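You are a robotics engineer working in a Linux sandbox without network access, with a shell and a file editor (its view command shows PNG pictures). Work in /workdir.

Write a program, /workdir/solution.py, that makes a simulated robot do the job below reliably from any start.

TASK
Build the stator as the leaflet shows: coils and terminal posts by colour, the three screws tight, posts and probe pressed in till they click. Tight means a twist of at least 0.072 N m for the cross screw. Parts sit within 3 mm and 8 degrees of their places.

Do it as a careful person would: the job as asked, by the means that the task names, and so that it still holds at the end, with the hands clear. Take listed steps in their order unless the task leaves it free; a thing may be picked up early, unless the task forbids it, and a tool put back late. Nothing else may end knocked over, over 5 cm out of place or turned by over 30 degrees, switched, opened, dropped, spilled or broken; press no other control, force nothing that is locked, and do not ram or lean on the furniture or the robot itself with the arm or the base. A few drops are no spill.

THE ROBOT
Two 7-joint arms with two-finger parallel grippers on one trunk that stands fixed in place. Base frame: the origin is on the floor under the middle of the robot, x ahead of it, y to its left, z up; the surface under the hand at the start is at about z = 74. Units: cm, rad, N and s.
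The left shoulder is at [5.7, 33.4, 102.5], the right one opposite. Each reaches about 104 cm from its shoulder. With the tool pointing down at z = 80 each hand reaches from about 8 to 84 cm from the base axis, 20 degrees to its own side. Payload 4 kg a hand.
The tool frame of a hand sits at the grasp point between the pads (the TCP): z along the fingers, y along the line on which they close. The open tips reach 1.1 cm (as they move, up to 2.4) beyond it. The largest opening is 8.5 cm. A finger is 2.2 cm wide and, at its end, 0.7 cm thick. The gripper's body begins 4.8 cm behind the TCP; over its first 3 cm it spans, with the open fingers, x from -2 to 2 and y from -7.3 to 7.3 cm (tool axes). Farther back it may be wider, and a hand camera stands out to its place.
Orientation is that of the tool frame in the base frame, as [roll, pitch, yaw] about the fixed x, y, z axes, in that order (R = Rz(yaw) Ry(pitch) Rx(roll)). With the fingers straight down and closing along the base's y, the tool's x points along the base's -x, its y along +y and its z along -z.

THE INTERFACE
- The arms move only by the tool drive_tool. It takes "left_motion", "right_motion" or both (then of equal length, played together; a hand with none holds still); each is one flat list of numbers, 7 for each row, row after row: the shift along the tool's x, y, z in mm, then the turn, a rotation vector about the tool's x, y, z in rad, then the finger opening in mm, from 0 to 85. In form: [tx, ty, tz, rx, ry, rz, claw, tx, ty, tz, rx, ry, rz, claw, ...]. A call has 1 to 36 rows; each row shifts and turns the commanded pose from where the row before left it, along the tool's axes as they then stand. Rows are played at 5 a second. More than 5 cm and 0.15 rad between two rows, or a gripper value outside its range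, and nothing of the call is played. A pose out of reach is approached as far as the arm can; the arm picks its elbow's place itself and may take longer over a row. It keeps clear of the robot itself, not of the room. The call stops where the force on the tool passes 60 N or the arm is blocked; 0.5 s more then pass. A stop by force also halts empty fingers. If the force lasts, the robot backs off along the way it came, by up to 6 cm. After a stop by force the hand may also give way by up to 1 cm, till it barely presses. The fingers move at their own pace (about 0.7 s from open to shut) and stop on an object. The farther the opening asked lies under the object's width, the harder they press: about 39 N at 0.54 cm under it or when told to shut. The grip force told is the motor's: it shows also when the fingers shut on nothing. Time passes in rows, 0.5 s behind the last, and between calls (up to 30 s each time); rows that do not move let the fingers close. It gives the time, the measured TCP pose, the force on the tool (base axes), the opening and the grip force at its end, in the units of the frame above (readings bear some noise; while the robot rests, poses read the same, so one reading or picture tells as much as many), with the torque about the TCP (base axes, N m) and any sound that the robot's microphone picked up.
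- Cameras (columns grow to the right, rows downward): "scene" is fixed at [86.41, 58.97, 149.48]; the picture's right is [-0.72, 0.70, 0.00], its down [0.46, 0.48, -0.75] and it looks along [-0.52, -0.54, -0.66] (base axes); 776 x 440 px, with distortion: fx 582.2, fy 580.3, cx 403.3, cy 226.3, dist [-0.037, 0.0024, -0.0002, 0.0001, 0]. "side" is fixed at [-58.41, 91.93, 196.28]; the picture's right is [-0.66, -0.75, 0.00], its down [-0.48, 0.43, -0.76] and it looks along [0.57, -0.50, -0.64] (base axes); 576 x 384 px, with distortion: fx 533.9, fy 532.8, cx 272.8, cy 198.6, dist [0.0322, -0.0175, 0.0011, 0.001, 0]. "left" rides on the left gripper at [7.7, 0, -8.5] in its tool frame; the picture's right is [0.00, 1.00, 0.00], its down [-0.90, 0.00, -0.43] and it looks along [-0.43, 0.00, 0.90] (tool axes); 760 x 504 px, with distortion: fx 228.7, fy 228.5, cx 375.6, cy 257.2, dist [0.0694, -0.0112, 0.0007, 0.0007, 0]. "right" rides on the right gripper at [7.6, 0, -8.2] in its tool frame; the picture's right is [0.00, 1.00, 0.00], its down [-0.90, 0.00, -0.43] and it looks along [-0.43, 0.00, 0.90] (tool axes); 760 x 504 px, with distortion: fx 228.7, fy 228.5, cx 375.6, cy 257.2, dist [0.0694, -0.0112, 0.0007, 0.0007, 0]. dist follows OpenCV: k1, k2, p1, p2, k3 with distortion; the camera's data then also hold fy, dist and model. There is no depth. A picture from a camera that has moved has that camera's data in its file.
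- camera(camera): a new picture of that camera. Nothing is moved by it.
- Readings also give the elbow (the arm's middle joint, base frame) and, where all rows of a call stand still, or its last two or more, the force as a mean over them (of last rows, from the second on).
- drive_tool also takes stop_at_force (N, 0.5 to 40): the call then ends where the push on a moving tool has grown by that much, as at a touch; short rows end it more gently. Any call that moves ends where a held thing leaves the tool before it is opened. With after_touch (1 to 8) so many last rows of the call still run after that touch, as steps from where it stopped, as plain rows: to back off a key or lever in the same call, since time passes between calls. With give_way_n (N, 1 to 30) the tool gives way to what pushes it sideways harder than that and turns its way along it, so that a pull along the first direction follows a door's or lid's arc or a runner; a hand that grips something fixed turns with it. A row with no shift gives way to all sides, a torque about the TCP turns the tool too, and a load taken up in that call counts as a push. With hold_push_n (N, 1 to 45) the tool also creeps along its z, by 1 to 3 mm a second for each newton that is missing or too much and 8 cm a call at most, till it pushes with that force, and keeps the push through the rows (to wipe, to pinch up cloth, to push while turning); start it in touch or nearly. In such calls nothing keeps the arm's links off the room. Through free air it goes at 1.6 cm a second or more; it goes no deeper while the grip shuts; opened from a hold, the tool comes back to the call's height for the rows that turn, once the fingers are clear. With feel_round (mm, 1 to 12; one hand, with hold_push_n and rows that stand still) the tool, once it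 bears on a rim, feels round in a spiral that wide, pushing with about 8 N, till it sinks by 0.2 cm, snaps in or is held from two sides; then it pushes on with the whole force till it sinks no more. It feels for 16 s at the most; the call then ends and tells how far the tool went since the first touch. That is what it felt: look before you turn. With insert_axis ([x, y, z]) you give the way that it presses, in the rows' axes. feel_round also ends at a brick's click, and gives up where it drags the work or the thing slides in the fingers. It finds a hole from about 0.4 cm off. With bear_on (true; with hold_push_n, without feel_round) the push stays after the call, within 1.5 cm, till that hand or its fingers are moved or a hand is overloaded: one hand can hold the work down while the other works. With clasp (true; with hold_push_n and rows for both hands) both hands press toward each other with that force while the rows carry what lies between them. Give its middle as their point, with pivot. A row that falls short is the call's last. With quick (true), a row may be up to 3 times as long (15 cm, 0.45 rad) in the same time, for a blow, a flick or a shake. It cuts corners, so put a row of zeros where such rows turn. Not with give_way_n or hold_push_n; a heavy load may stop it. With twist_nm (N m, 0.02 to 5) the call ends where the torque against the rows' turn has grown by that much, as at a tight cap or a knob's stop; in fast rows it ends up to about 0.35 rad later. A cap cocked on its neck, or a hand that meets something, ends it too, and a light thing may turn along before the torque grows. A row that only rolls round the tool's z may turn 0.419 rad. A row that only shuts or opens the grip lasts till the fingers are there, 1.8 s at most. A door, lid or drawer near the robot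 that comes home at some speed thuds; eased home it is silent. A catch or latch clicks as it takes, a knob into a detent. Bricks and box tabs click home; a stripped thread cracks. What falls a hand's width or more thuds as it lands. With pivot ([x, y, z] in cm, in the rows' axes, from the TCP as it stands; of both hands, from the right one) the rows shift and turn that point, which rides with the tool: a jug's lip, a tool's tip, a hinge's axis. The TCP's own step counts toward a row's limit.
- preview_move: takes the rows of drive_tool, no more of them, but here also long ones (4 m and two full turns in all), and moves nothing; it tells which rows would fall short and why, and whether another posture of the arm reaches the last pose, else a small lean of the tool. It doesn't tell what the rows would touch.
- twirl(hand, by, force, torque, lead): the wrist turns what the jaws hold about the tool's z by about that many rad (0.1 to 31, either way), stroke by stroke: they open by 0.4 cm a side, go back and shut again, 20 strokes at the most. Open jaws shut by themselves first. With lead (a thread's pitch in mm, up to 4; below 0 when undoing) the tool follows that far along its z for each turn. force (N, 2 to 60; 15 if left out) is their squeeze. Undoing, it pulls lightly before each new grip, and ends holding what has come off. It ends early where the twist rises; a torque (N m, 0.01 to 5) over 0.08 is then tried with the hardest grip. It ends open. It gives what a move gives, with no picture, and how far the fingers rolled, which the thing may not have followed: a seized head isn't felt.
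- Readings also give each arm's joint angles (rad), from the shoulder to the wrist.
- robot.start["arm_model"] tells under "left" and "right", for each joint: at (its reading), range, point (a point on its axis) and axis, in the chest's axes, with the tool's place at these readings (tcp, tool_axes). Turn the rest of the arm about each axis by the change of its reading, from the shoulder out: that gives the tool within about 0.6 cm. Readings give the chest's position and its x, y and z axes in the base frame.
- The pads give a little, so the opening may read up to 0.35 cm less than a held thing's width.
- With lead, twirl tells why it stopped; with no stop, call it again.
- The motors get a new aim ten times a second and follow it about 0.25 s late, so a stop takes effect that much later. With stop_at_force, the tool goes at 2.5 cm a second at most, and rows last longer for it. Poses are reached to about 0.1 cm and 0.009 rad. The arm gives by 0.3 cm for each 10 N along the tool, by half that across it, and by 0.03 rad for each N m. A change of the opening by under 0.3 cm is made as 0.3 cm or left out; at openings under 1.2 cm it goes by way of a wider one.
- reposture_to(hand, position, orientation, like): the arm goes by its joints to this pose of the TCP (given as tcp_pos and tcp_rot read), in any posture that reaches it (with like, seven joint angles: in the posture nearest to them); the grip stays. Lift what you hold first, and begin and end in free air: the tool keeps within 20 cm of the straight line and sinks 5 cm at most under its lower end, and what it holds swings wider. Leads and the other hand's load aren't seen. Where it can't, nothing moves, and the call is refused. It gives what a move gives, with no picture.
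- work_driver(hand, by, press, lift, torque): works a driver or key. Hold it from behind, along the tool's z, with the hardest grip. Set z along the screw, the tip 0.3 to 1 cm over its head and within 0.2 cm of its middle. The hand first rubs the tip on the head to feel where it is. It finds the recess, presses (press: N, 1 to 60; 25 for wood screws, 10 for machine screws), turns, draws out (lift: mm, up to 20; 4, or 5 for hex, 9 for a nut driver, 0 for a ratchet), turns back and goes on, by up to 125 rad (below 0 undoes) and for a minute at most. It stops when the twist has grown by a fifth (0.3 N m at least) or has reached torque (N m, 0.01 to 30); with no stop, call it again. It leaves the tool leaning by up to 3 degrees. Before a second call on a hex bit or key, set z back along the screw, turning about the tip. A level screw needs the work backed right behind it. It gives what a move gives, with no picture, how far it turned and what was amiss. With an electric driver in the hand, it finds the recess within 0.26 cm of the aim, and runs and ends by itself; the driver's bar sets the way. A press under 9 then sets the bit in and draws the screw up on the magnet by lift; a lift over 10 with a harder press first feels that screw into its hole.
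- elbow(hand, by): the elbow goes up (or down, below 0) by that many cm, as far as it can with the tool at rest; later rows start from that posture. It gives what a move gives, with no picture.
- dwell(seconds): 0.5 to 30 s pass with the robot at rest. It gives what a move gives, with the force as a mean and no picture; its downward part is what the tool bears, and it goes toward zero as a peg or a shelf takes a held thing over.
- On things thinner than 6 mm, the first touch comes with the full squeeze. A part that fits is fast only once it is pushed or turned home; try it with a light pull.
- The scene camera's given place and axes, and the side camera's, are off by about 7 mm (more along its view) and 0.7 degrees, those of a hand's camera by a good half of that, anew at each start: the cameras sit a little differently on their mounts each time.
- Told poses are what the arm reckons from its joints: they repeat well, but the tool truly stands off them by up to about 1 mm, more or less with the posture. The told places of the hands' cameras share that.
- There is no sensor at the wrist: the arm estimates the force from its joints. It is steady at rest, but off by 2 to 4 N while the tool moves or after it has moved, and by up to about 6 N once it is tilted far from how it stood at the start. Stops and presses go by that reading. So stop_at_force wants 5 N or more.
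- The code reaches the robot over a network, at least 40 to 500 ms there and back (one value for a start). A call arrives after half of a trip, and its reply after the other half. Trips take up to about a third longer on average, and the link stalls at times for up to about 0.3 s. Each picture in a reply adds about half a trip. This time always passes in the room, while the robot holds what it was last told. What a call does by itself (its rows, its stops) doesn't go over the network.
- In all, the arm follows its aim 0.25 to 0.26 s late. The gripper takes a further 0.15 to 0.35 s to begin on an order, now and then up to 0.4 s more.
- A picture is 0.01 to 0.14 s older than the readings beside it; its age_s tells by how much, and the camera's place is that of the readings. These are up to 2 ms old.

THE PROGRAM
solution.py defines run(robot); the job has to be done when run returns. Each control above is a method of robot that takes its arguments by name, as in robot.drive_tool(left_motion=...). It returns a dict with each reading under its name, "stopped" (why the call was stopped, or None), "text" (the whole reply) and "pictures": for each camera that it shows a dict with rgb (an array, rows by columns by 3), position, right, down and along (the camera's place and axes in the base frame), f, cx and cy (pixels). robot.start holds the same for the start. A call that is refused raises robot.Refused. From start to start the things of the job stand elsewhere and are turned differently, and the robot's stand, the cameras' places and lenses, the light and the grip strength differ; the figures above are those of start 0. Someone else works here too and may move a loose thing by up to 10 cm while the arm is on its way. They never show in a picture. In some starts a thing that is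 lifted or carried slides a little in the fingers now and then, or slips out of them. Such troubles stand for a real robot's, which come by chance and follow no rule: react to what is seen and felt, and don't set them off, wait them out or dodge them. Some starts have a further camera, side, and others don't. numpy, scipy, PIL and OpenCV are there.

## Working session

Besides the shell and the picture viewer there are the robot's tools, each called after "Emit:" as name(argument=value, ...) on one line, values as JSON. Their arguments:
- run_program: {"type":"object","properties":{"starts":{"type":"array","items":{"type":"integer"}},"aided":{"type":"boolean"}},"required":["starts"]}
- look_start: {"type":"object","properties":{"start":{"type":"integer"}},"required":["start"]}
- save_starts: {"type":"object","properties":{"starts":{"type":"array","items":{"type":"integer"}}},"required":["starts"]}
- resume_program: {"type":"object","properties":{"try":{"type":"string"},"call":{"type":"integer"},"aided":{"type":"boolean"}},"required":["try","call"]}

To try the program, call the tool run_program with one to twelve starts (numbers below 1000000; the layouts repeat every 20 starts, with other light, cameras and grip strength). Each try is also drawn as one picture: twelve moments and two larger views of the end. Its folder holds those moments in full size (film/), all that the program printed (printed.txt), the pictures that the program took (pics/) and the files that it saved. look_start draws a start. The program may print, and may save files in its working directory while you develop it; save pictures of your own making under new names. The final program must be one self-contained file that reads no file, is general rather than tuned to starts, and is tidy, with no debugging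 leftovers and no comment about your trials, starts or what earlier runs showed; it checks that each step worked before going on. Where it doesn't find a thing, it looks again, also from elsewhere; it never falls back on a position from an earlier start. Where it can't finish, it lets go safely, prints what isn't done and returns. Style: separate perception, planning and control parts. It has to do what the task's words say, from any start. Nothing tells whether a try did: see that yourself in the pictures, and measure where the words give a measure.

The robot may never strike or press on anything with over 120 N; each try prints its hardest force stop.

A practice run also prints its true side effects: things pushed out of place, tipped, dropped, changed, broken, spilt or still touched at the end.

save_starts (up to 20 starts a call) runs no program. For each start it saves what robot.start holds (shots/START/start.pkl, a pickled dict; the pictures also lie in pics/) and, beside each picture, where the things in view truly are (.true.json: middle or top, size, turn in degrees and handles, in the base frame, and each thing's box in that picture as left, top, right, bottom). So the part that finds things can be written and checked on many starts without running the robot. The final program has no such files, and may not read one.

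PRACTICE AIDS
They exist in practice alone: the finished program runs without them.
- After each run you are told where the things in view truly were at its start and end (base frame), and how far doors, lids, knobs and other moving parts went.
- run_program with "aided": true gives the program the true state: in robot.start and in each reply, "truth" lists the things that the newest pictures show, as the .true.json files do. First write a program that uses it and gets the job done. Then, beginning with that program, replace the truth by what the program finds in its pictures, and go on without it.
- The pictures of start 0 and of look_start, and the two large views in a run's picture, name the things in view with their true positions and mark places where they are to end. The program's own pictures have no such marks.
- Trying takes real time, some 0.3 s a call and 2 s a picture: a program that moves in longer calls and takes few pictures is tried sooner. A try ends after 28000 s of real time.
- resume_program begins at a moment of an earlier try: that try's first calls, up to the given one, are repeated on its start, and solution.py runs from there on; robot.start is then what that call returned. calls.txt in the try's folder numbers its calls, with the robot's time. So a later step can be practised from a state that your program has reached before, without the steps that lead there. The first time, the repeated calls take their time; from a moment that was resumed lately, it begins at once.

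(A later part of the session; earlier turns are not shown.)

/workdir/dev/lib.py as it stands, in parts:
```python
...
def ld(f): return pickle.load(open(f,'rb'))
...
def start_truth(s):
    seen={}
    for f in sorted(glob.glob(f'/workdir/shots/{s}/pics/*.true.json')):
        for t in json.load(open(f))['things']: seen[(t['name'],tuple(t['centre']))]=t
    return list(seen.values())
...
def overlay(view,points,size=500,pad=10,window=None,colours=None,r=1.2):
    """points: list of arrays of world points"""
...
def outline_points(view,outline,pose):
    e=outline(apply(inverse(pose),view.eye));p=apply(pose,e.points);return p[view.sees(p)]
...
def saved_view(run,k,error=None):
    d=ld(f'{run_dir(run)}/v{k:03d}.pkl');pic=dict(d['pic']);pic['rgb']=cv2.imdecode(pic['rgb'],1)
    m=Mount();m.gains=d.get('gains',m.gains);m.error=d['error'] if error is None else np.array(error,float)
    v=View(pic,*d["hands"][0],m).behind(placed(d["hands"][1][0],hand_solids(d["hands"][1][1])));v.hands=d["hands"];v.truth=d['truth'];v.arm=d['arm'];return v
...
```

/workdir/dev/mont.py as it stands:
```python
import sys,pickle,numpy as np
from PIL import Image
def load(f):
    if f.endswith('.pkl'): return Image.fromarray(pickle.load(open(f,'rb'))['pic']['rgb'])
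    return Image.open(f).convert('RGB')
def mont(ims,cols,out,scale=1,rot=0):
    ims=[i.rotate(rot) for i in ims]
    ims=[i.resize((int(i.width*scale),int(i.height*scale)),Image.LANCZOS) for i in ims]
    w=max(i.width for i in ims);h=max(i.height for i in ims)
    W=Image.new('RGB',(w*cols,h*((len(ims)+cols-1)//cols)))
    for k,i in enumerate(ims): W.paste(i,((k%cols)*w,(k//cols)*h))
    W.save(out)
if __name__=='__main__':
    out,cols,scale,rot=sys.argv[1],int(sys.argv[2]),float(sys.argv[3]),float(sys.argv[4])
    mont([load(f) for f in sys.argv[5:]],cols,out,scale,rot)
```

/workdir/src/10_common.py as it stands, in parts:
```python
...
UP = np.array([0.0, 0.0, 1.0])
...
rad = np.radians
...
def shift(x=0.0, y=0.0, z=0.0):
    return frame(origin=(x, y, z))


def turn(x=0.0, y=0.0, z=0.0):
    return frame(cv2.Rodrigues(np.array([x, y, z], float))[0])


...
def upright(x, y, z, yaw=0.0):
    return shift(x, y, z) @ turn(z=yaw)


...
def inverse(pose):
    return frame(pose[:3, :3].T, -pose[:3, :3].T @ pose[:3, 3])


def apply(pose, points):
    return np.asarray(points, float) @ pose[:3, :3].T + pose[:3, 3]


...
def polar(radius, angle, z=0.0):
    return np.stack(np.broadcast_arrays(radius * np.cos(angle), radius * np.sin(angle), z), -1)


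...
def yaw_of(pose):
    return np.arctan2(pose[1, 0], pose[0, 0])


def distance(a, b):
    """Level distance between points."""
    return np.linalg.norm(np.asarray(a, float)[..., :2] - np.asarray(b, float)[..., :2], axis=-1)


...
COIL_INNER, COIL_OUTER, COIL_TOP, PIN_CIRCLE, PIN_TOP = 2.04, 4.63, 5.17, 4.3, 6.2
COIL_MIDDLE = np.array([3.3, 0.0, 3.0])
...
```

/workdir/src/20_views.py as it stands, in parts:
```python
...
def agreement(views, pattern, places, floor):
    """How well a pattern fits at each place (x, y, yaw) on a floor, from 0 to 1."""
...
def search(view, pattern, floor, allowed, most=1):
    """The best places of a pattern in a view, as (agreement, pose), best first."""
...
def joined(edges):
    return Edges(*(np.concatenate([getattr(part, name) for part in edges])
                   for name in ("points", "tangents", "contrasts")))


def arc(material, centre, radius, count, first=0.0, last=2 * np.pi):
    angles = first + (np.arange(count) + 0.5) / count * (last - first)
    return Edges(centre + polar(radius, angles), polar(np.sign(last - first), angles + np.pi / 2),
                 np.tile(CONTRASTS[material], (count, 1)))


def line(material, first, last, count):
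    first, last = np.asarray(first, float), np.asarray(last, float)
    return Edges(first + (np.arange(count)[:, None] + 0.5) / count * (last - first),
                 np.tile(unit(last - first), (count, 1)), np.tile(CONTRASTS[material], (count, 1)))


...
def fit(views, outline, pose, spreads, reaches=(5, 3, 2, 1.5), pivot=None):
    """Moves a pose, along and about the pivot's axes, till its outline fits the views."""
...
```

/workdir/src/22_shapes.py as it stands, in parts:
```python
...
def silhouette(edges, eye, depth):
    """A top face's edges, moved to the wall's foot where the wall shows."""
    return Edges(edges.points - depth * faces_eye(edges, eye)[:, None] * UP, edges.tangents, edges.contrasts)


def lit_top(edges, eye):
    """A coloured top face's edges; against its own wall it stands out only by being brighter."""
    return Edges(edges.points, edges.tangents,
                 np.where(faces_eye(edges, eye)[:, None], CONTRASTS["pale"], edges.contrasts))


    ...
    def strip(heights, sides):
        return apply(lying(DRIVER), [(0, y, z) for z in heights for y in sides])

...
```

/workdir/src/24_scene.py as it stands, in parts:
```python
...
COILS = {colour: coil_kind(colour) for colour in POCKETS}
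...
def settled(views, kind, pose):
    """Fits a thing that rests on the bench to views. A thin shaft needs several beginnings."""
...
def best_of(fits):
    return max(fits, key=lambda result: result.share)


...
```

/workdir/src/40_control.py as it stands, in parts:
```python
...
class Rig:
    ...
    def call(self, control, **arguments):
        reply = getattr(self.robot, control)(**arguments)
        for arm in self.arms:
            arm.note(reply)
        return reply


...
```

```bash
cd /workdir; ls runs/034_start0 runs/033_start0; cat runs/034_start0/printed.txt | tail -20; tail -15 runs/034_start0/calls.txt | cut -c1-250; cat runs/033_start0/log.txt | cut -c1-330 | grep -v "^left_\|^right_\|^chest" | head -50
```

```text
runs/033_start0:
calls.txt
cp_386.pkl
cp_391.pkl
cp_401.pkl
film
film.png
log.txt
pics
printed.txt
solution.py
v001.pkl
v002.pkl
v003.pkl
v004.pkl
v005.pkl
v006.pkl
v007.pkl

runs/034_start0:
calls.txt
film
film.png
log.txt
pics
printed.txt
solution.py
v001.pkl
v002.pkl
v003.pkl
v004.pkl
v005.pkl
v006.pkl
v007.pkl
v008.pkl
v009.pkl
401 899.1 s camera
402 906.8 s work_driver
403 907.0 s camera
404 914.8 s work_driver
405 914.9 s camera
406 930.4 s work_driver
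407 930.5 s camera
408 938.3 s work_driver
409 938.4 s camera
410 946.3 s work_driver
411 946.4 s camera
412 954.1 s work_driver
413 954.2 s camera
414 962.2 s work_driver
415 962.4 s camera
[384 t=728 v0]    drive_tool: stopped in row 10 (left hand): the force on the tool changed by as much as was asked | 
[384 t=728 v0] touch 0.40015472605180946 [1.  0.2 0.4]
[386 t=729 v1] tip [ 0.64  0.81 18.29] [0.81 0.75 0.97 0.   0.   0.   0.   0.   0.  ] [([48.1, 13.3, 86.8], 90, 72.0)] [48.39 13.11 86.83]
[386 t=729 v1] CHECKPOINT 
[388 t=731 v2] housing True [-0.01  0.04 -0.02] [([47.1, 2.2, 81.2], 0, -173.0), ([61.2, -3.8, 74.3], 81, -24.0), ([38.2, 6.6, 81.2], 0, 152.0), ([46.1, 2.4, 96.5], 89, 83.0)]
[391 t=735 v2] aim [47.05  2.28 82.29] [47.08  2.27 82.88] [ 0.71  0.5   0.09  1.31 -0.04  1.34 -1.67]
[391 t=735 v2] CHECKPOINT aimed
[392 t=791 v2]    work_driver: None | turned: 14.242
[392 t=791 v2] clock: 790.9
turned: 14.242
[393 t=791 v3] after [47.18  2.72 82.26] [-0.01 -0.05 -1.47] [ 0.45  0.5  -0.28  1.35  0.12  1.27  3.03] [ 1.7 -1.4 -0.2] 2.96 [([47.1, 2.2, 81.0], 0, 150.0), ([61.2, -3.8, 74.3], 81, -24.0), ([38.2, 6.6, 81.2], 0, 152.0), ([46.7, 2.0, 92.4], 86, -107.0)]
[394 t=838 v3]    work_driver: None | turned: 14.259
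[394 t=838 v3] 
[395 t=838 v4] after [46.94  2.9  82.08] [-0.01 -0.03 -1.68] [ 0.63  0.49 -0.01  1.34 -0.    1.28  2.92] [ 1.2 -0.5  0.8] 2.92 [([47.1, 2.2, 80.8], 0, 71.0), ([61.2, -3.8, 74.3], 81, -24.0), ([38.2, 6.6, 81.2], 0, 152.0), ([46.8, 1.9, 92.2], 87, -98.0)]
[396 t=883 v4]    work_driver: the twist has grown | turned: 11.013
[396 t=883 v4] 
[397 t=883 v5] after [47.15  1.41 81.47] [ 0.02 -0.    1.49] [ 1.12  0.63  0.87  1.32 -0.46  1.41  0.17] [ 0.8 -0.4  1.4] 2.92 [([47.1, 2.2, 80.7], 0, 163.0), ([61.2, -3.8, 74.3], 81, -24.0), ([38.2, 6.6, 81.2], 0, 152.0), ([47.3, 2.5, 91.6], 87, 70.0)]
[400 t=888 v6] housing True [-0.02 -0.01 -0.02] [([47.1, 2.2, 80.7], 0, 163.0), ([61.2, -3.8, 74.3], 81, -24.0), ([38.2, 6.6, 81.2], 0, 152.0), ([38.9, 7.7, 96.5], 87, 22.0)]
[401 t=889 v6] aim [38.06  6.68 82.27] [38.04  6.68 82.88] [ 0.72  0.28  0.08  1.65 -0.02  1.22  0.41]
[401 t=889 v6] CHECKPOINT aimed
[402 t=917 v6]    work_driver: the bit has slid off the head | turned: 0.0
[402 t=917 v6] clock: 917.0
turned: 0.0
stopped: the bit has slid off the head
[403 t=917 v7] after [37.34  8.6  81.14] [-0.01  0.04  2.61] [ 0.3   0.33 -0.46  1.67  0.13  1.19  2.87] [ 0.4 -0.4  0.1] 2.92 [([47.1, 2.2, 80.7], 0, 163.0), ([61.2, -3.8, 74.3], 81, -24.0), ([38.2, 6.6, 81.2], 0, 155.0), ([37.6, 7.5, 91.3], 85, -127.0)]
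```

View /workdir/start0/pics/000_scene.png

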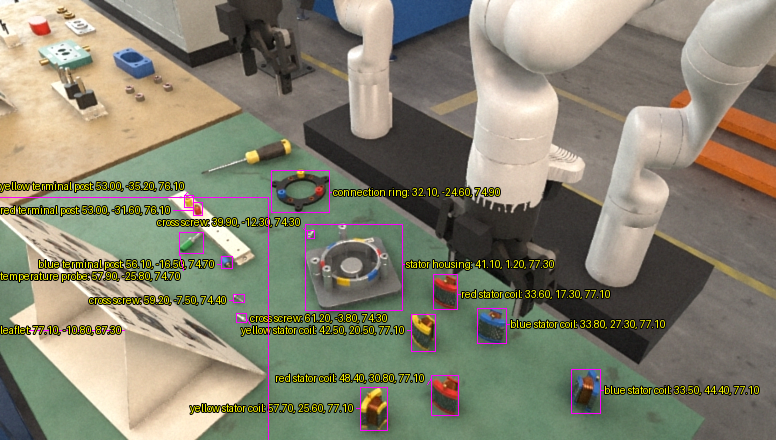

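```bash
cd /workdir
for r in runs/022_* runs/023_* runs/024_*; do echo "== $r"; grep -h "pick \|lowered\|seated\|in hand\|left the" $r/log.txt | sed 's/\[[0-9]* t=[0-9]* //' | awk '{printf "%s | ", $0} /seated/{print ""}' | sed 's/  */ /g; s/housing True [^|]*//' | python3 -c "
import sys,re
for l in sys.stdin:
    m=re.search(r'lowered \[([^\]]*)\]',l); s=re.search(r'seated ([\d.]+) \[([^\]]*)\]',l)
    if not m or not s: print('   ',l[:200].strip()); continue
    z=float(m.group(1).split()[2]); sh=float(s.group(1))
    l=re.sub(r'(\d\.\d\d)\d+',r'\1',l)
    if z>.4 or sh<.5: print('   ',l.strip()[-330:])
"; done
```

```text
== runs/022_start0
    v33] pick ring left [ 32.9 -24.65 74.11] 0.89 [0.22 0. ] | v34] in hand 0.74 [-0.05 0.02 -0.01] [ 0.46 -0.5 -0.5 ] | v34] lowered [-0.15 0.08 0.88] [-0.1 0.5 1.9] | v35] seated 0.79 [ 0.04 0.1 -0.08] [-0.08 0.46 -0.44] |
== runs/022_start16
    v15] pick red coil left [69.14 32.52 77.18] 0.81 [0.19 0.01] | v15] reposture_to: stopped (left hand): the held thing left the tool | |
== runs/022_start3
    v18] pick red coil left [53. 37.55 77.12] 0.92 [0.31 0.01] | v18] reposture_to: stopped (left hand): the held thing left the tool | heard: thud |
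== runs/023_start1
    v15] pick red coil left [65.87 40.95 77.07] 0.95 [0.08 0.02] | v16] in hand 0.59 [-0.05 0.03 -0.02] [ 0.54 -0.12 -0.12] | v16] lowered [-0.03 0.07 0.68] [ 3.6 0. -1.4] | v17] seated 0.81 [-0.01 -0.1 0.16] [-0.05 0. -2.01] |
    v24] pick yellow coil left [56.14 24.86 77.07] 0.76 [0.45 0.05] | v25] in hand 0.82 [-0.25 0.06 -0.04] [-0.01 -0.08 0.01] | v25] lowered [-0.01 0.04 2.1 ] [ 2.5 1.2 -0.8] | v26] seated 0.85 [-0.04 -0.06 0.17] [-0.18 -0.12 -0.51] |
== runs/023_start14
    v15] pick red coil left [48.65 26.6 77.07] 0.87 [0.12 0.02] | v16] in hand 0.75 [-0.12 0. -0.01] [-0.15 0.01 0.16] | v16] lowered [-0.08 0.05 0.75] [ 2.4 -0.8 -1.6] | v17] seated 0.91 [-0.05 0.1 0.13] [-0.28 0.1 -0.77] |
    v30] pick blue coil left [40.69 22.96 77.07] 0.87 [0.36 0.06] | v31] in hand 0.80 [-0.43 0.01 0.09] [-0.93 0.09 -1.51] | v31] lowered [ 0.13 -0.04 1.9 ] [-0.5 -1.2 -1.1] | v32] seated 0.85 [ 0.01 -0.03 0.1 ] [ 0.38 0.06 -0.53] |
    v33] pick ring left [ 30.53 -27.36 74.06] 0.93 [0.54 0.01] | v34] in hand 0.88 [-0.09 0.06 0. ] [ 0.31 -0.19 1.43] | v34] lowered [-0.01 -0.09 0.96] [1.4 0.9 1.8] | v35] seated 0.87 [-0.11 0.05 0.92] [ 0.06 -0.39 0.33] |
== runs/023_start16
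    v18] pick red coil right [48.88 2.71 77.16] 0.77 [0.16 0.01] | v19] in hand 0.77 [0.13 0.01 0.03] [ 0.47 0.07 -0.13] | v19] lowered [ 0.06 -0.01 0.68] [ 1.5 -0.1 3.3] | v20] seated 0.87 [-0.03 0.08 0.1 ] [0.28 0.07 0.04] |
    v21] pick yellow coil right [59.17 12.83 77.16] 0.65 [1.17 0.34] | v22] pick yellow coil right [58.96 13.06 77.16] 0.67 [0.31 0.04] | v23] in hand 0.57 [-0.58 0.01 0.06] [-0.08 -0.2 0.18] | v23] lowered [0.03 0. 2.53] [-0.8 1. 0.5] | v24] seated 0.27 [-0.14 0.15 0.21] [ 0.29 -0.29 4.74] |
    v29] pick blue coil right [43.28 27.47 77.16] 0.9 [0.36 0.01] | v30] in hand 0.84 [ 0.01 -0.02 0.01] [-0.61 0.15 -0.16] | v30] lowered [ 0.09 -0.06 2.36] [0.7 0.1 2.6] | v31] seated 0.43 [-0.27 0.21 0.31] [0.14 0.06 2.4 ] |
    coil left [48.23 5. 77.17] 0.86 [0.29 0.05] | v34] pick blue coil left [48.33 14.93 77.17] 0.6 [0.38 0.08] | v36] pick ring left [ 47.25 -21.08 74.15] 0.83 [0.24 0. ] | v37] in hand 0.77 [-0.03 -0.01 0.15] [-0.44 0.03 -2.95] | v37] lowered [-0.05 -0.02 1.62] [-0.6 0.6 1.3] | v38] seated 0.32 [-0.03 0.01 0.26] [ 0.8 3.33 -1.19] |
== runs/023_start19
    v15] pick red coil left [43.9 12.27 77.22] 0.82 [0.61 0.01] | v16] in hand 0.69 [ 0.11 -0.05 -0.02] [-0.52 -0.19 -0.29] | v16] lowered [-0.04 -0.07 0.57] [ 0.4 -0.5 -0.6] | v17] seated 0.80 [-0.06 0.06 0.05] [ 0.25 -0.02 0.42] |
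    v21] pick yellow coil left [66.36 22.7 77.21] 0.6 [0.64 0.24] | v22] in hand 0.66 [-0.73 -0.01 -0.12] [9.71 0.15 0.06] | v22] lowered [ 0.05 -0.06 2.28] [0.7 0.2 0.4] | v23] seated 0.25 [ 0.04 -0.16 -0.17] [ 0.12 0.1 -1.64] |
    v25] pick blue coil left [53.96 28.7 77.21] 0.92 [0.23 0.03] | v26] in hand 0.72 [ 0.08 -0.09 -0.02] [ 0.05 0.63 -0.49] | v26] lowered [ 0.01 -0.01 1.9 ] [ 0.4 -1.1 -1.5] | v27] seated 0.80 [-0.05 0.03 0.04] [-0.07 0.31 -0.74] |
    v28] pick blue coil left [45.43 27.65 77.21] 0.95 [0.28 0. ] | v29] in hand 0.69 [ 0.07 -0.06 -0. ] [-0.14 -0.17 0.59] | v29] lowered [-0.02 -0.46 4.87] [ 0.4 -1.2 -1.5] | v30] seated 0.27 [-0.13 0.06 0. ] [-0.21 -0.26 2.84] |
    v31] pick ring left [ 43.17 -16.97 74.24] 0.76 [0.29 0.01] | v32] in hand 0.90 [-0. -0.08 0.06] [-0.57 0.16 0.27] | v32] lowered [-0.01 0.12 1.14] [ 2.6 -1.1 2.3] | v33] seated 0.23 [-0.27 -0.11 0.28] [-0.04 0.72 -2.09] |
== runs/023_start2
    v15] pick red coil left [35.01 8.64 77.01] 0.85 [0.12 0.02] | v16] in hand 0.73 [ 0.13 -0.04 0.01] [ 0.64 0.28 -0.56] | v16] lowered [-0.01 -0.03 0.7 ] [ 3.6 1.2 -1.9] | v17] seated 0.85 [-0.09 -0.1 0.09] [-0.05 -0.17 -0.27] |
    v21] pick yellow coil left [55. 31.31 77.01] 0.93 [0.19 0.01] | v22] in hand 0.71 [-0.07 -0.06 -0.02] [ 0.26 0.36 -0.26] | v22] lowered [-0.08 -0.02 2.03] [ 2.5 2.2 -0.2] | v23] seated 0.93 [-0.07 -0.06 0.11] [-0.03 0.7 -0.84] |
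    v27] pick blue coil right [33.17 26.53 77.01] 0.95 [0.38 0.01] | v28] in hand 0.64 [-0.05 0.01 -0.04] [-0.51 0.07 -0.02] | v28] lowered [-0.02 0.06 2.07] [-2.3 -0.1 -1.1] | v29] seated 0.86 [-0. 0.02 0.18] [-0.67 0.14 0.66] |
    v30] pick blue coil left [32.51 37.16 77. ] 0.95 [0.22 0. ] | v31] in hand 0.74 [-0.06 -0.05 -0.02] [-0.26 -0.01 0.34] | v31] lowered [-0.03 -0.09 2.11] [ 1. 2.8 -2. ] | v32] seated 0.91 [-0.04 0.04 0.24] [-0.57 -0.1 -1.38] |
== runs/023_start3
    v15] pick red coil left [37.55 5.93 77.1 ] 0.95 [0.28 0.02] | v16] in hand 0.85 [ 0.09 0.01 -0.02] [-0.71 0.13 0.28] | v16] lowered [-0.07 0. 0.67] [-0.3 -0.6 -2.2] | v17] seated 0.91 [-0.06 0.11 0.15] [ 0.44 0.04 -0.88] |
    v21] pick yellow coil left [51.27 12.17 77.1 ] 0.67 [0.46 0.03] | v22] in hand 0.77 [-0.28 0.05 -0.05] [ 0.49 -0.11 -0.01] | v22] lowered [ 0.05 -0.03 2.1 ] [ 1.5 0.1 -2.9] | v23] seated 0.66 [-0.02 -0.03 0.16] [ 0.59 -0.08 0.77] |
    v24] pick yellow coil left [62.02 -0.88 77.1 ] 0.82 [0.38 0.05] | v24] drive_tool: stopped in row 5 (left hand): the held thing left the tool | | v25] in hand 0.01 [-0. -0.01 -0. ] [-0.02 0.03 0.01] | v25] lowered [-0.06 0.03 -0.32] [-1.2 0.6 0.3] | v26] seated 0.07 [ 0.07 -0.03 -0.02] [-0.01 0.08 0.16] |
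    v30] pick blue coil left [39.3 29.02 77.09] 0.93 [0.13 0. ] | v30] drive_tool: stopped in row 5 (left hand): the held thing left the tool | | v31] in hand 0.02 [ 0. -0.02 -0. ] [0.01 0.06 0. ] | v31] lowered [ 0.02 0.07 -0.24] [-1.6 -0.3 -0.7] | v32] seated 0.19 [0.3 0.11 0.15] [0.2 0.34 1.13] |
== runs/023_start4
    v15] pick red coil left [49.49 34.53 77.02] 0.91 [0.26 0. ] | v16] in hand 0.72 [-0.02 0.03 -0.03] [0.94 0.32 0.42] | v16] lowered [-0.06 0.05 0.78] [ 3.5 0.4 -1.9] | v17] seated 0.81 [-0.08 0.08 0.15] [-0.32 -0.27 2.54] |
    v25] pick yellow coil left [52.56 20.17 77.02] 0.94 [0.11 2.38] | v26] pick yellow coil left [52.74 19.98 77.03] 0.91 [0.26 0.06] | v27] in hand 0.71 [-0.31 0.04 -0.05] [ 0.34 -0.2 -0.09] | v27] lowered [0.02 0.09 2.12] [ 1.6 0.2 -1.7] | v28] seated 0.83 [-0.07 0.04 0.11] [ 0.07 -0.13 -0.41] |
    v29] pick blue coil right [27.83 23.03 77.03] 0.91 [0.21 0. ] | v30] in hand 0.67 [ 0.05 0.04 -0.01] [ 0.99 -0.15 0.36] | v30] lowered [-0.02 0.09 2.04] [ 0.9 0.1 -2.7] | v31] seated 0.82 [-0.04 -0.05 0.15] [ 0.24 0.44 -2.42] |
    v35] pick ring left [ 31.16 -20.01 74.03] 0.94 [0.13 0. ] | v35] drive_tool: stopped in row 5 (left hand): the held thing left the tool | | v36] in hand 0.02 [0.05 0. 0.02] [-0.06 -0.5 -0.21] | v36] lowered [-0.05 0.01 -0.2 ] [2.3 1.6 2.5] | v37] seated 0.14 [ 0.35 -0.16 -0.64] [ 1.27 0.04 -0.45] |
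== runs/023_start5
    v18] pick red coil left [55.12 31.7 76.97] 0.91 [0.46 0.01] | v19] in hand 0.76 [ 0.04 -0. -0.02] [ 0.15 0.19 -0.29] | v19] lowered [0.03 0.06 0.74] [ 0.2 -0.1 -2.7] | v20] seated 0.84 [-0.09 -0.09 0.1 ] [-0.09 -0.25 -0.81] |
    v21] pick yellow coil left [74.04 16.41 76.99] 0.89 [0.73 0.22] | v22] in hand 0.77 [0.01 0.01 0.02] [ 0.26 -0.08 -0.12] | v22] lowered [-0. 0.02 2.04] [ 0.6 1.2 -2.3] | v23] seated 0.85 [ 0.01 -0.05 0.18] [-0.06 -0.38 -0.36] |
    v27] pick blue coil left [48.69 48.79 76.98] 0.95 [0.64 0.02] | v28] in hand 0.85 [0.07 0.01 0.01] [-0.46 0.12 0.34] | v28] lowered [-0.03 0.01 2.07] [-0.5 0.5 -2.6] | v29] seated 0.90 [-0.05 0.04 0.11] [-0.64 0.28 -0.49] |
== runs/023_start6
    v18] pick red coil left [45.22 15.27 77.03] 0.91 [0.05 0.04] | v19] in hand 0.67 [-0.02 -0.03 -0.02] [-0.47 -0.14 0.18] | v19] lowered [-0.06 0.08 0.72] [ 0.8 -0.3 -0.8] | v20] seated 0.89 [-0.12 0.06 0.13] [0.28 0.23 0.05] |
    v21] pick yellow coil left [68.85 31.6 77.03] 0.75 [0.29 0.07] | v22] in hand 0.73 [-0.17 -0.01 -0.01] [0.83 0.08 0.45] | v22] lowered [0.04 0.04 2.08] [-1.1 -0.4 0.4] | v23] seated 0.93 [-0.04 -0.08 0.1 ] [-0.27 0.23 -2.06] |
    v24] pick yellow coil left [54.57 23.71 77.03] 0.85 [0.35 0.05] | v25] in hand 0.76 [-0.37 -0.02 0.05] [0.27 0.41 1.64] | v25] lowered [0.14 0.01 2.03] [ 0.5 -0.9 -1. ] | v26] seated 0.94 [-0.06 -0.05 0.06] [-0.52 -0.19 0.47] |
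    v27] pick blue coil left [55.18 17.57 77.03] 0.88 [0.12 0. ] | v28] in hand 0.71 [-0.01 -0.02 -0.03] [-0.5 -0.11 0.02] | v28] lowered [-0.08 -0.01 0.94] [-0.9 -0.3 -0.8] | v29] seated 0.84 [-0.05 0.03 0.16] [-0.33 0.39 -0.42] |
== runs/023_start7
    v15] pick red coil left [45.36 24.12 77. ] 0.92 [0.39 0. ] | v16] in hand 0.57 [-0. -0.03 -0.01] [-0.09 -0.18 0.09] | v16] lowered [-0.03 -0.06 0.76] [ 0.4 0.4 -0.6] | v17] seated 0.79 [-0. 0.12 0.19] [0.61 0.26 2.36] |
    v27] pick blue coil left [38.47 31.69 77. ] 0.89 [0.35 0.01] | v28] in hand 0.64 [-0.05 -0.05 -0.03] [-0.13 0.38 -0.61] | v28] lowered [ 0. -0.02 2.13] [-0.4 1.1 0.6] | v29] seated 0.78 [-0.04 -0.03 0.14] [ 0.19 0.34 -2.42] |
    v30] pick blue coil left [34.1 39.72 77. ] 0.87 [0.22 0.02] | v31] in hand 0.71 [-0.1 -0.06 -0.05] [-0.58 -0.14 0.41] | v31] lowered [ 0.01 -0.02 2.1 ] [-1.4 -0.8 -1.2] | v32] seated 0.84 [-0.08 -0.02 0.15] [-0.28 0.84 -0.69] |
== runs/024_start0
    v15] pick red coil left [48.35 30.85 77.1 ] 0.87 [0.19 0.02] | v16] in hand 0.71 [ 0.06 0.02 -0.01] [-0.1 -0.11 0.36] | v16] lowered [0.07 0.02 0.59] [ 2.6 -0.6 -1.5] | v17] seated 0.79 [-0.03 -0.06 0.09] [-0.24 0.24 -0.71] |
    v24] pick yellow coil left [57.61 25.63 77.11] 0.91 [0.27 0.01] | v25] in hand 0.75 [0.09 0.02 0.02] [-0.21 -0.05 -0.21] | v25] lowered [-0.01 -0.03 2.03] [-0.4 -0.1 0. ] | v26] seated 0.61 [-0.03 0.08 0.2 ] [0.26 0.14 0.55] |
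    v36] pick screw left [ 39.75 -12.34 74.43] 0.72 [0.42 0.12] |
== runs/024_start1
    v15] pick red coil left [65.89 40.93 77.09] 0.97 [0.12 0.04] | v16] in hand 0.62 [-0.05 0.02 -0. ] [ 0.16 0.01 -0.48] | v16] lowered [-0.03 0.03 0.72] [2.4 0.9 0.8] | v17] seated 0.84 [-0.05 -0.01 0.13] [-0.24 -0.41 -1.74] |
    v24] pick yellow coil left [55.9 24.36 77.09] 0.66 [0.75 0.18] | v25] in hand 0.65 [-0.56 0.06 -0.02] [ 2.31 -0.81 -0.36] | v25] lowered [-0.02 0.07 2.46] [ 4.1 1.4 -0.9] | v26] seated 0.35 [-0.02 -0.2 -0.17] [-0.18 -0.58 3.45] |
    v30] pick blue coil left [39.6 36.81 77.09] 0.95 [0.29 0.01] | v31] in hand 0.67 [0.08 0.03 0. ] [-0.4 0.11 -0.07] | v31] lowered [-0.07 -0.02 2.17] [ 2.5 -0.2 -0.5] | v32] seated 0.28 [-0.07 -0.13 0.08] [ 0.18 -0.08 1.67] |
    v33] pick ring left [41.74 -7.49 74.07] 0.82 [0.26 0.01] | v34] in hand 0.83 [ 0.05 0.04 -0.03] [0.08 0.49 1.19] | v34] lowered [ 0.01 -0.03 1.04] [ 4.2 0.3 -0.2] | v35] seated 0.33 [-0.05 -0.08 0.49] [ 0.38 4.1 -0.82] |
    v36] pick screw right [ 56.71 -27.6 74.42] 0.86 [1.37 0.17] |
== runs/024_start7
    v15] pick red coil left [45.36 24.09 76.99] 0.89 [0.37 0. ] | v16] in hand 0.54 [-0.01 -0.02 -0.01] [-0.18 -0.15 -0.11] | v16] lowered [-0.03 -0.05 0.76] [ 0.2 -0.5 -0.2] | v17] seated 0.77 [-0.02 0.01 0.2 ] [-0.06 0.2 -2.3 ] |
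    v21] pick yellow coil left [58.43 21.97 76.99] 0.84 [0.21 0.04] | v22] in hand 0.69 [-0.39 -0.01 0.09] [0.31 0.03 1.81] | v22] lowered [-0.06 -0.04 2. ] [-1.4 0.3 0.1] | v23] seated 0.85 [0. 0. 0.05] [-0.02 0.71 0.68] |
    v30] pick blue coil left [34.12 39.7 76.98] 0.87 [0.14 0.01] | v31] in hand 0.69 [-0.03 -0.03 -0.02] [-0.13 -0.08 0.43] | v31] lowered [0.03 0.02 2.17] [-1.7 -0.4 -2. ] | v32] seated 0.80 [-0.02 0.04 0.14] [-0.32 0.31 0.2 ] |
    v36] pick screw right [ 61.84 -21.14 74.31] 0.83 [0.05 0.04] |
```

```bash
cd /workdir; cat > dev/t17.py <<'E'
from lib import *
ims=[]
for run,k in (('023_start16',21),('023_start19',21),('024_start1',24),('023_start3',21),('023_start6',24),('024_start7',21)):
    v=saved_view('/workdir/runs/'+run,k)
    kind=COILS['yellow']; 
    ts=[t for t in v.truth if 'yellow stator' in t['name']]
    t=min(ts,key=lambda t:distance(t['centre'],v.tool[:3,3]))
    yaw=rad(t['yaw']); true=upright(*(np.array(t['centre'])-polar(3.24,yaw))[:2],74.05,yaw)
    found=search(v,kind.pattern,74.05,lambda s:distance(s,t['centre'])<6,2)
    out=[]
    for m,p in found:
        f=settled([v],kind,p); d=inverse(true)@f.pose
        out.append((round(m,2),round(f.share,2),np.round(apply(inverse(true)@p,COIL_MIDDLE)-COIL_MIDDLE,2)[:2],round(np.degrees(yaw_of(inverse(true)@p))),np.round(apply(d,COIL_MIDDLE)-COIL_MIDDLE,2)[:2],round(np.degrees(yaw_of(d)))))
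    g=settled([v],kind,true); print(run,out,'from truth',round(g.share,2),round(agreement([v],kind.pattern,np.array([[*g.pose[:2,3],yaw_of(g.pose)]]),74.05)[0],2))
    f=settled([v],kind,found[0][1])
    ims.append(overlay(v,[outline_points(v,kind.outline,f.pose),outline_points(v,kind.outline,g.pose)],400,pad=25))
mont(ims,3,'/workdir/tmp/a.png')
E
cd dev && python t17.py
```

```text
Traceback (most recent call last):
  File "/workdir/dev/t17.py", line 6, in <module>
    ts=[t for t in v.truth if 'yellow stator' in t['name']]
                   ^^^^^^^
TypeError: 'NoneType' object is not iterable
```

View /workdir/tmp/a.png

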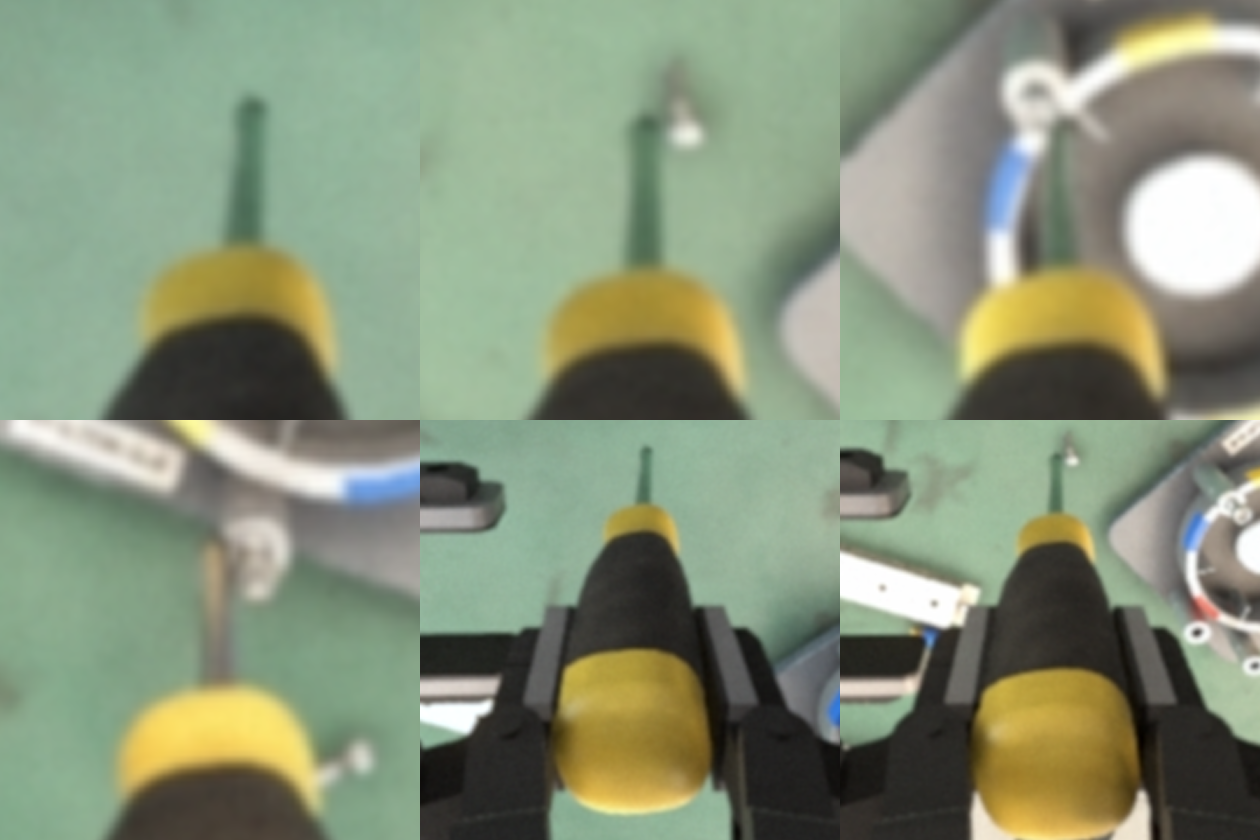

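```bash
cd /workdir/dev; sed -i "s/for t in v.truth if/for t in ld('\/workdir\/tmp\/scenes.pkl')[int(run.split('start')[1])]['truth'] if/" t17.py; python t17.py
```

```text
023_start16 [(np.float64(0.79), np.float64(0.49), array([-0.2 , -0.39]), -28, array([-0.22, -1.02]), -20), (np.float64(0.72), np.float64(0.3), array([ 0.14, -0.28]), -130, array([ 0.1 , -0.11]), -139)] from truth 0.76 0.47
023_start19 [(np.float64(0.78), np.float64(0.57), array([ 0.16, -0.31]), -7, array([ 0.01, -0.01]), -5), (np.float64(0.73), np.float64(0.19), array([-0.09, -0.75]), 88, array([-0.44, -0.58]), 94)] from truth 0.56 0.3
024_start1 [(np.float64(0.83), np.float64(0.49), array([ 0.06, -0.83]), -19, array([ 0.08, -0.72]), -10), (np.float64(0.76), np.float64(0.23), array([ 0.35, -0.65]), -140, array([ 0.47, -0.59]), -153)] from truth 0.77 0.58
023_start3 [(np.float64(0.77), np.float64(0.54), array([ 0.01, -0.31]), -6, array([-0.1 , -0.16]), -1), (np.float64(0.77), np.float64(0.34), array([ 0.08, -0.44]), -131, array([-0.26, -0.3 ]), -129)] from truth 0.56 0.57
023_start6 [(np.float64(1.0), np.float64(0.72), array([ 0.02, -0.45]), -3, array([-0.04, -0.38]), -3), (np.float64(0.85), np.float64(0.24), array([-0.19, -0.61]), 180, array([-0.06, -0.66]), 177)] from truth 0.77 0.97Traceback (most recent call last):
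  File "/workdir/dev/t17.py", line 7, in <module>
    t=min(ts,key=lambda t:distance(t['centre'],v.tool[:3,3]))
ValueError: min() iterable argument is empty
```

View /workdir/tmp/a.png

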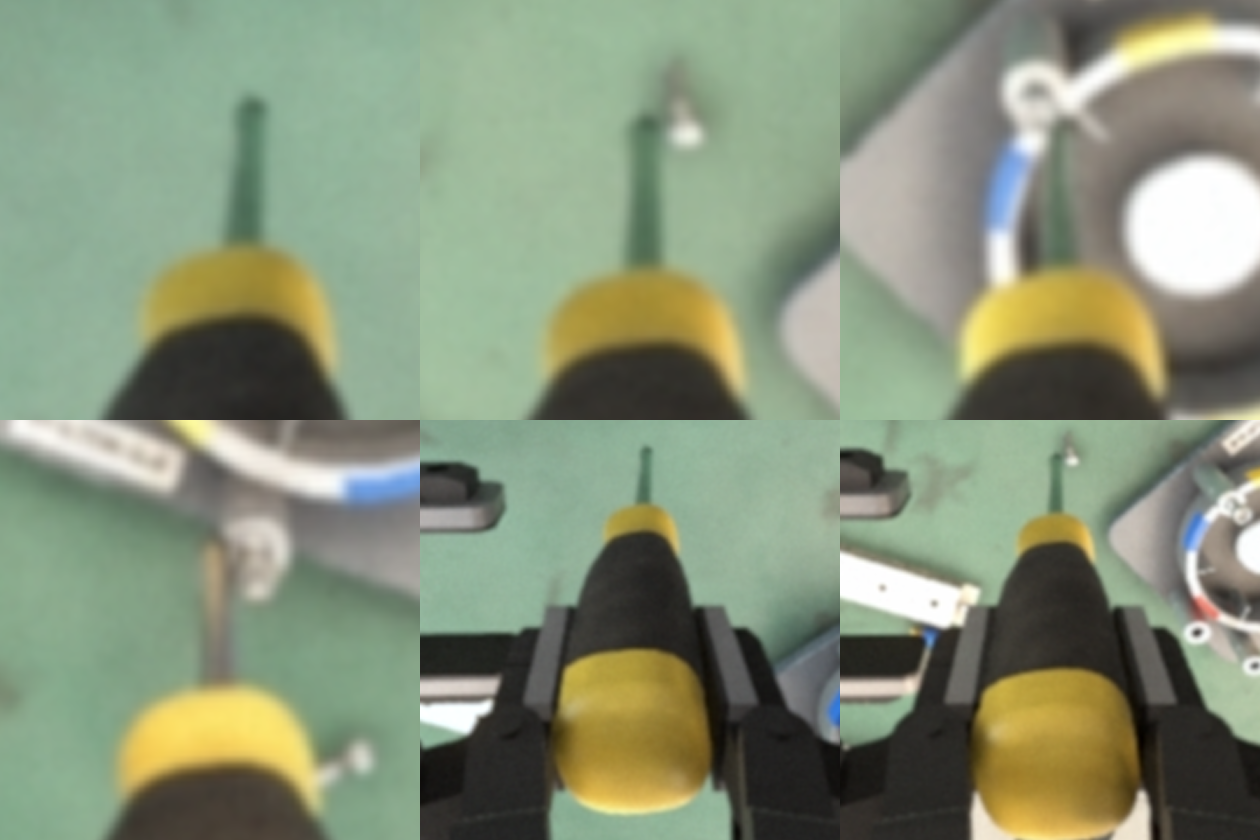

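```bash
cd /workdir/dev; sed -i "s/,('024_start7',21)//" t17.py; python t17.py >/dev/null && echo ok
```

```text
ok
```

View /workdir/tmp/a.png

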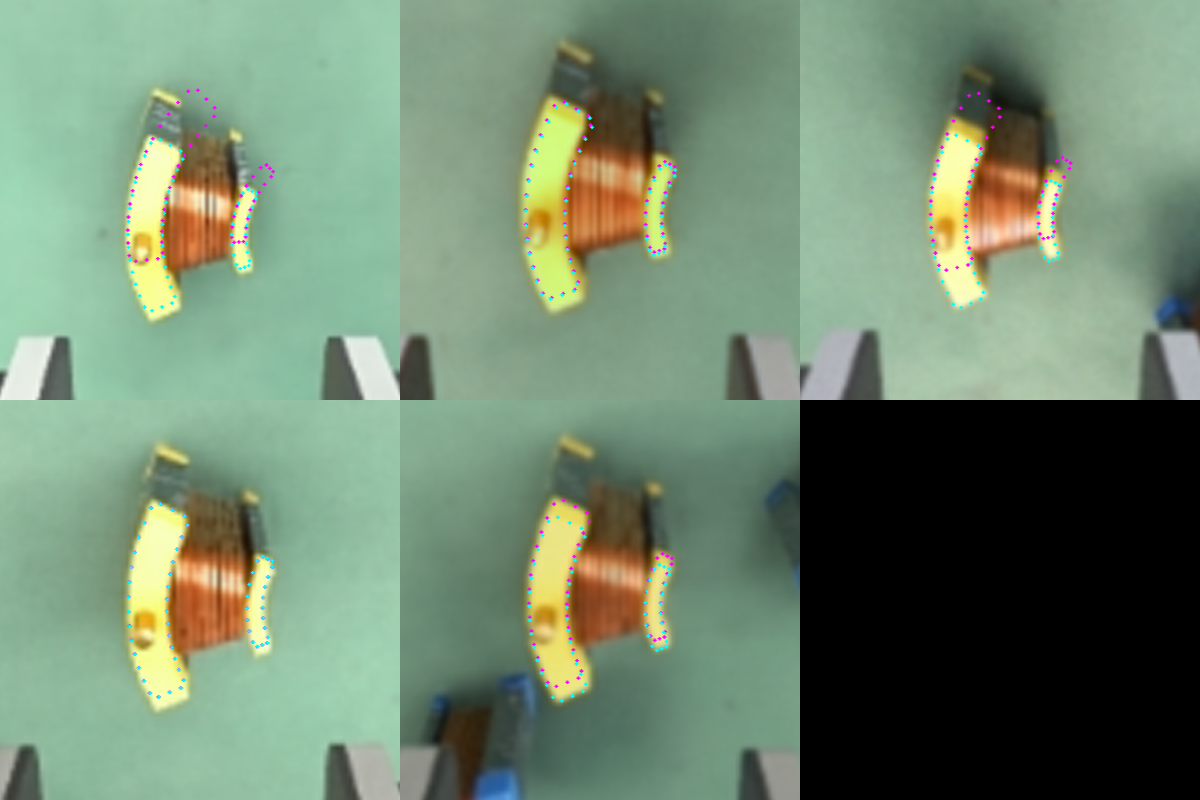

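```bash
cd /workdir/dev; cat > t18.py <<'E'
from lib import *
import re,os
SC=ld('/workdir/tmp/scenes.pkl')
def dataset():
    out=[]
    for run in sorted(glob.glob('/workdir/runs/02[234]_*')):
        s=int(run.split('start')[1]); truth=start_truth(s) if os.path.exists(f'/workdir/shots/{s}') else SC[s]['truth']
        for m in re.finditer(r'v(\d+)\] pick (\w+) coil \w+ \[([^\]]*)\]',open(run+'/log.txt').read()):
            p=np.array(m.group(3).split(),float); ts=[t for t in truth+SC[s]['truth'] if m.group(2)+' stator' in t['name'] and distance(t['centre'],p)<1.5]
            if not ts: continue
            t=ts[0];yaw=rad(t['yaw']);true=upright(*(np.array(t['centre'])-polar(3.24,yaw))[:2],p[2]-3,yaw)
            out.append((run,int(m.group(1)),m.group(2),true))
    return out
if __name__=='__main__':
    D=dataset();print(len(D))
    V=[saved_view(r,k) for r,k,_,_ in D]
    def make(colour,d1,d2,mode,n):
        def sec(inner,outer,h,a,count):
            return (arc(colour,h*UP,outer,count,-a,a),arc(colour,h*UP,inner,count,a,-a),joined([line(colour,polar(inner,-a,h),polar(outer,-a,h),n),line(colour,polar(outer,a,h),polar(inner,a,h),n)]))
        yo,yi,ye=sec(3.89,COIL_OUTER,COIL_TOP,rad(26.6),14); so,si,se=sec(COIL_INNER,2.35,4.95,rad(24.5),8)
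        if mode==0: return lambda eye: lit_top(joined([yo,yi,ye,so,si,se]),eye)
        if mode==1: return lambda eye: joined([lit_top(joined([yi,so]),eye),silhouette(joined([yo,ye]),eye,d1),silhouette(joined([si,se]),eye,d2)])
        if mode==2: return lambda eye: joined([lit_top(joined([yi,so,yo,si]),eye),silhouette(ye,eye,d1),silhouette(se,eye,d2)])
    for d1,d2,mode,n in [(0,0,0,6)]+[(a,b,2,6) for a,b in ((.4,.2),(.6,.4),(.8,.6),(1.0,.8))]+[(.6,.4,1,6)]:
        res={c:[] for c in COILS}
        for v,(r,k,c,true) in zip(V,D):
            o=make(c,d1,d2,mode,n)
            f=best_of(fit([v],o,true@turn(z=a),[.4,.4,.04,0,0,.12],pivot=shift(*apply(true,COIL_MIDDLE))) for a in (-.06,0,.06))
            d=inverse(true)@f.pose; res[c].append([f.share,*(apply(d,COIL_MIDDLE)-COIL_MIDDLE)[:2],np.degrees(yaw_of(d))])
        print(d1,d2,mode,' | '.join(f"{c} {np.round(np.mean(x,0),2)} sd {np.round(np.std(x,0)[1:],2)}" for c,x in res.items()))
E
python t18.py
```

```text
89
0 0 0 red [ 0.83 -0.02  0.    0.01] sd [0.09 0.08 0.78] | yellow [ 0.82 -0.01  0.02  0.22] sd [0.08 0.09 0.79] | blue [ 0.87 -0.01  0.    0.1 ] sd [0.08 0.08 0.65]
0.4 0.2 2 red [ 0.78 -0.03 -0.   -0.12] sd [0.09 0.11 1.87] | yellow [ 0.75 -0.02 -0.01 -0.04] sd [0.08 0.13 1.25] | blue [ 0.82 -0.02  0.    0.46] sd [0.09 0.09 1.52]
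0.6 0.4 2 red [ 0.86 -0.03  0.    0.03] sd [0.09 0.09 1.15] | yellow [ 0.84 -0.02  0.01  0.1 ] sd [0.08 0.09 0.83] | blue [ 0.88 -0.02  0.    0.39] sd [0.08 0.08 0.95]
0.8 0.6 2 red [ 0.87 -0.02  0.    0.02] sd [0.09 0.08 0.7 ] | yellow [ 0.87 -0.01  0.02  0.13] sd [0.08 0.08 0.54] | blue [ 0.89 -0.01  0.    0.18] sd [0.08 0.08 0.59]
1.0 0.8 2 red [ 0.86 -0.01 -0.   -0.03] sd [0.09 0.08 0.61] | yellow [0.86 0.   0.02 0.18] sd [0.08 0.09 0.45] | blue [ 0.88 -0.   -0.    0.06] sd [0.08 0.1  0.46]
0.6 0.4 1 red [ 0.92 -0.03  0.    0.05] sd [0.09 0.09 0.92] | yellow [ 0.85 -0.02  0.01  0.03] sd [0.08 0.09 0.73] | blue [ 0.92 -0.02  0.01  0.22] sd [0.08 0.08 0.79]
```

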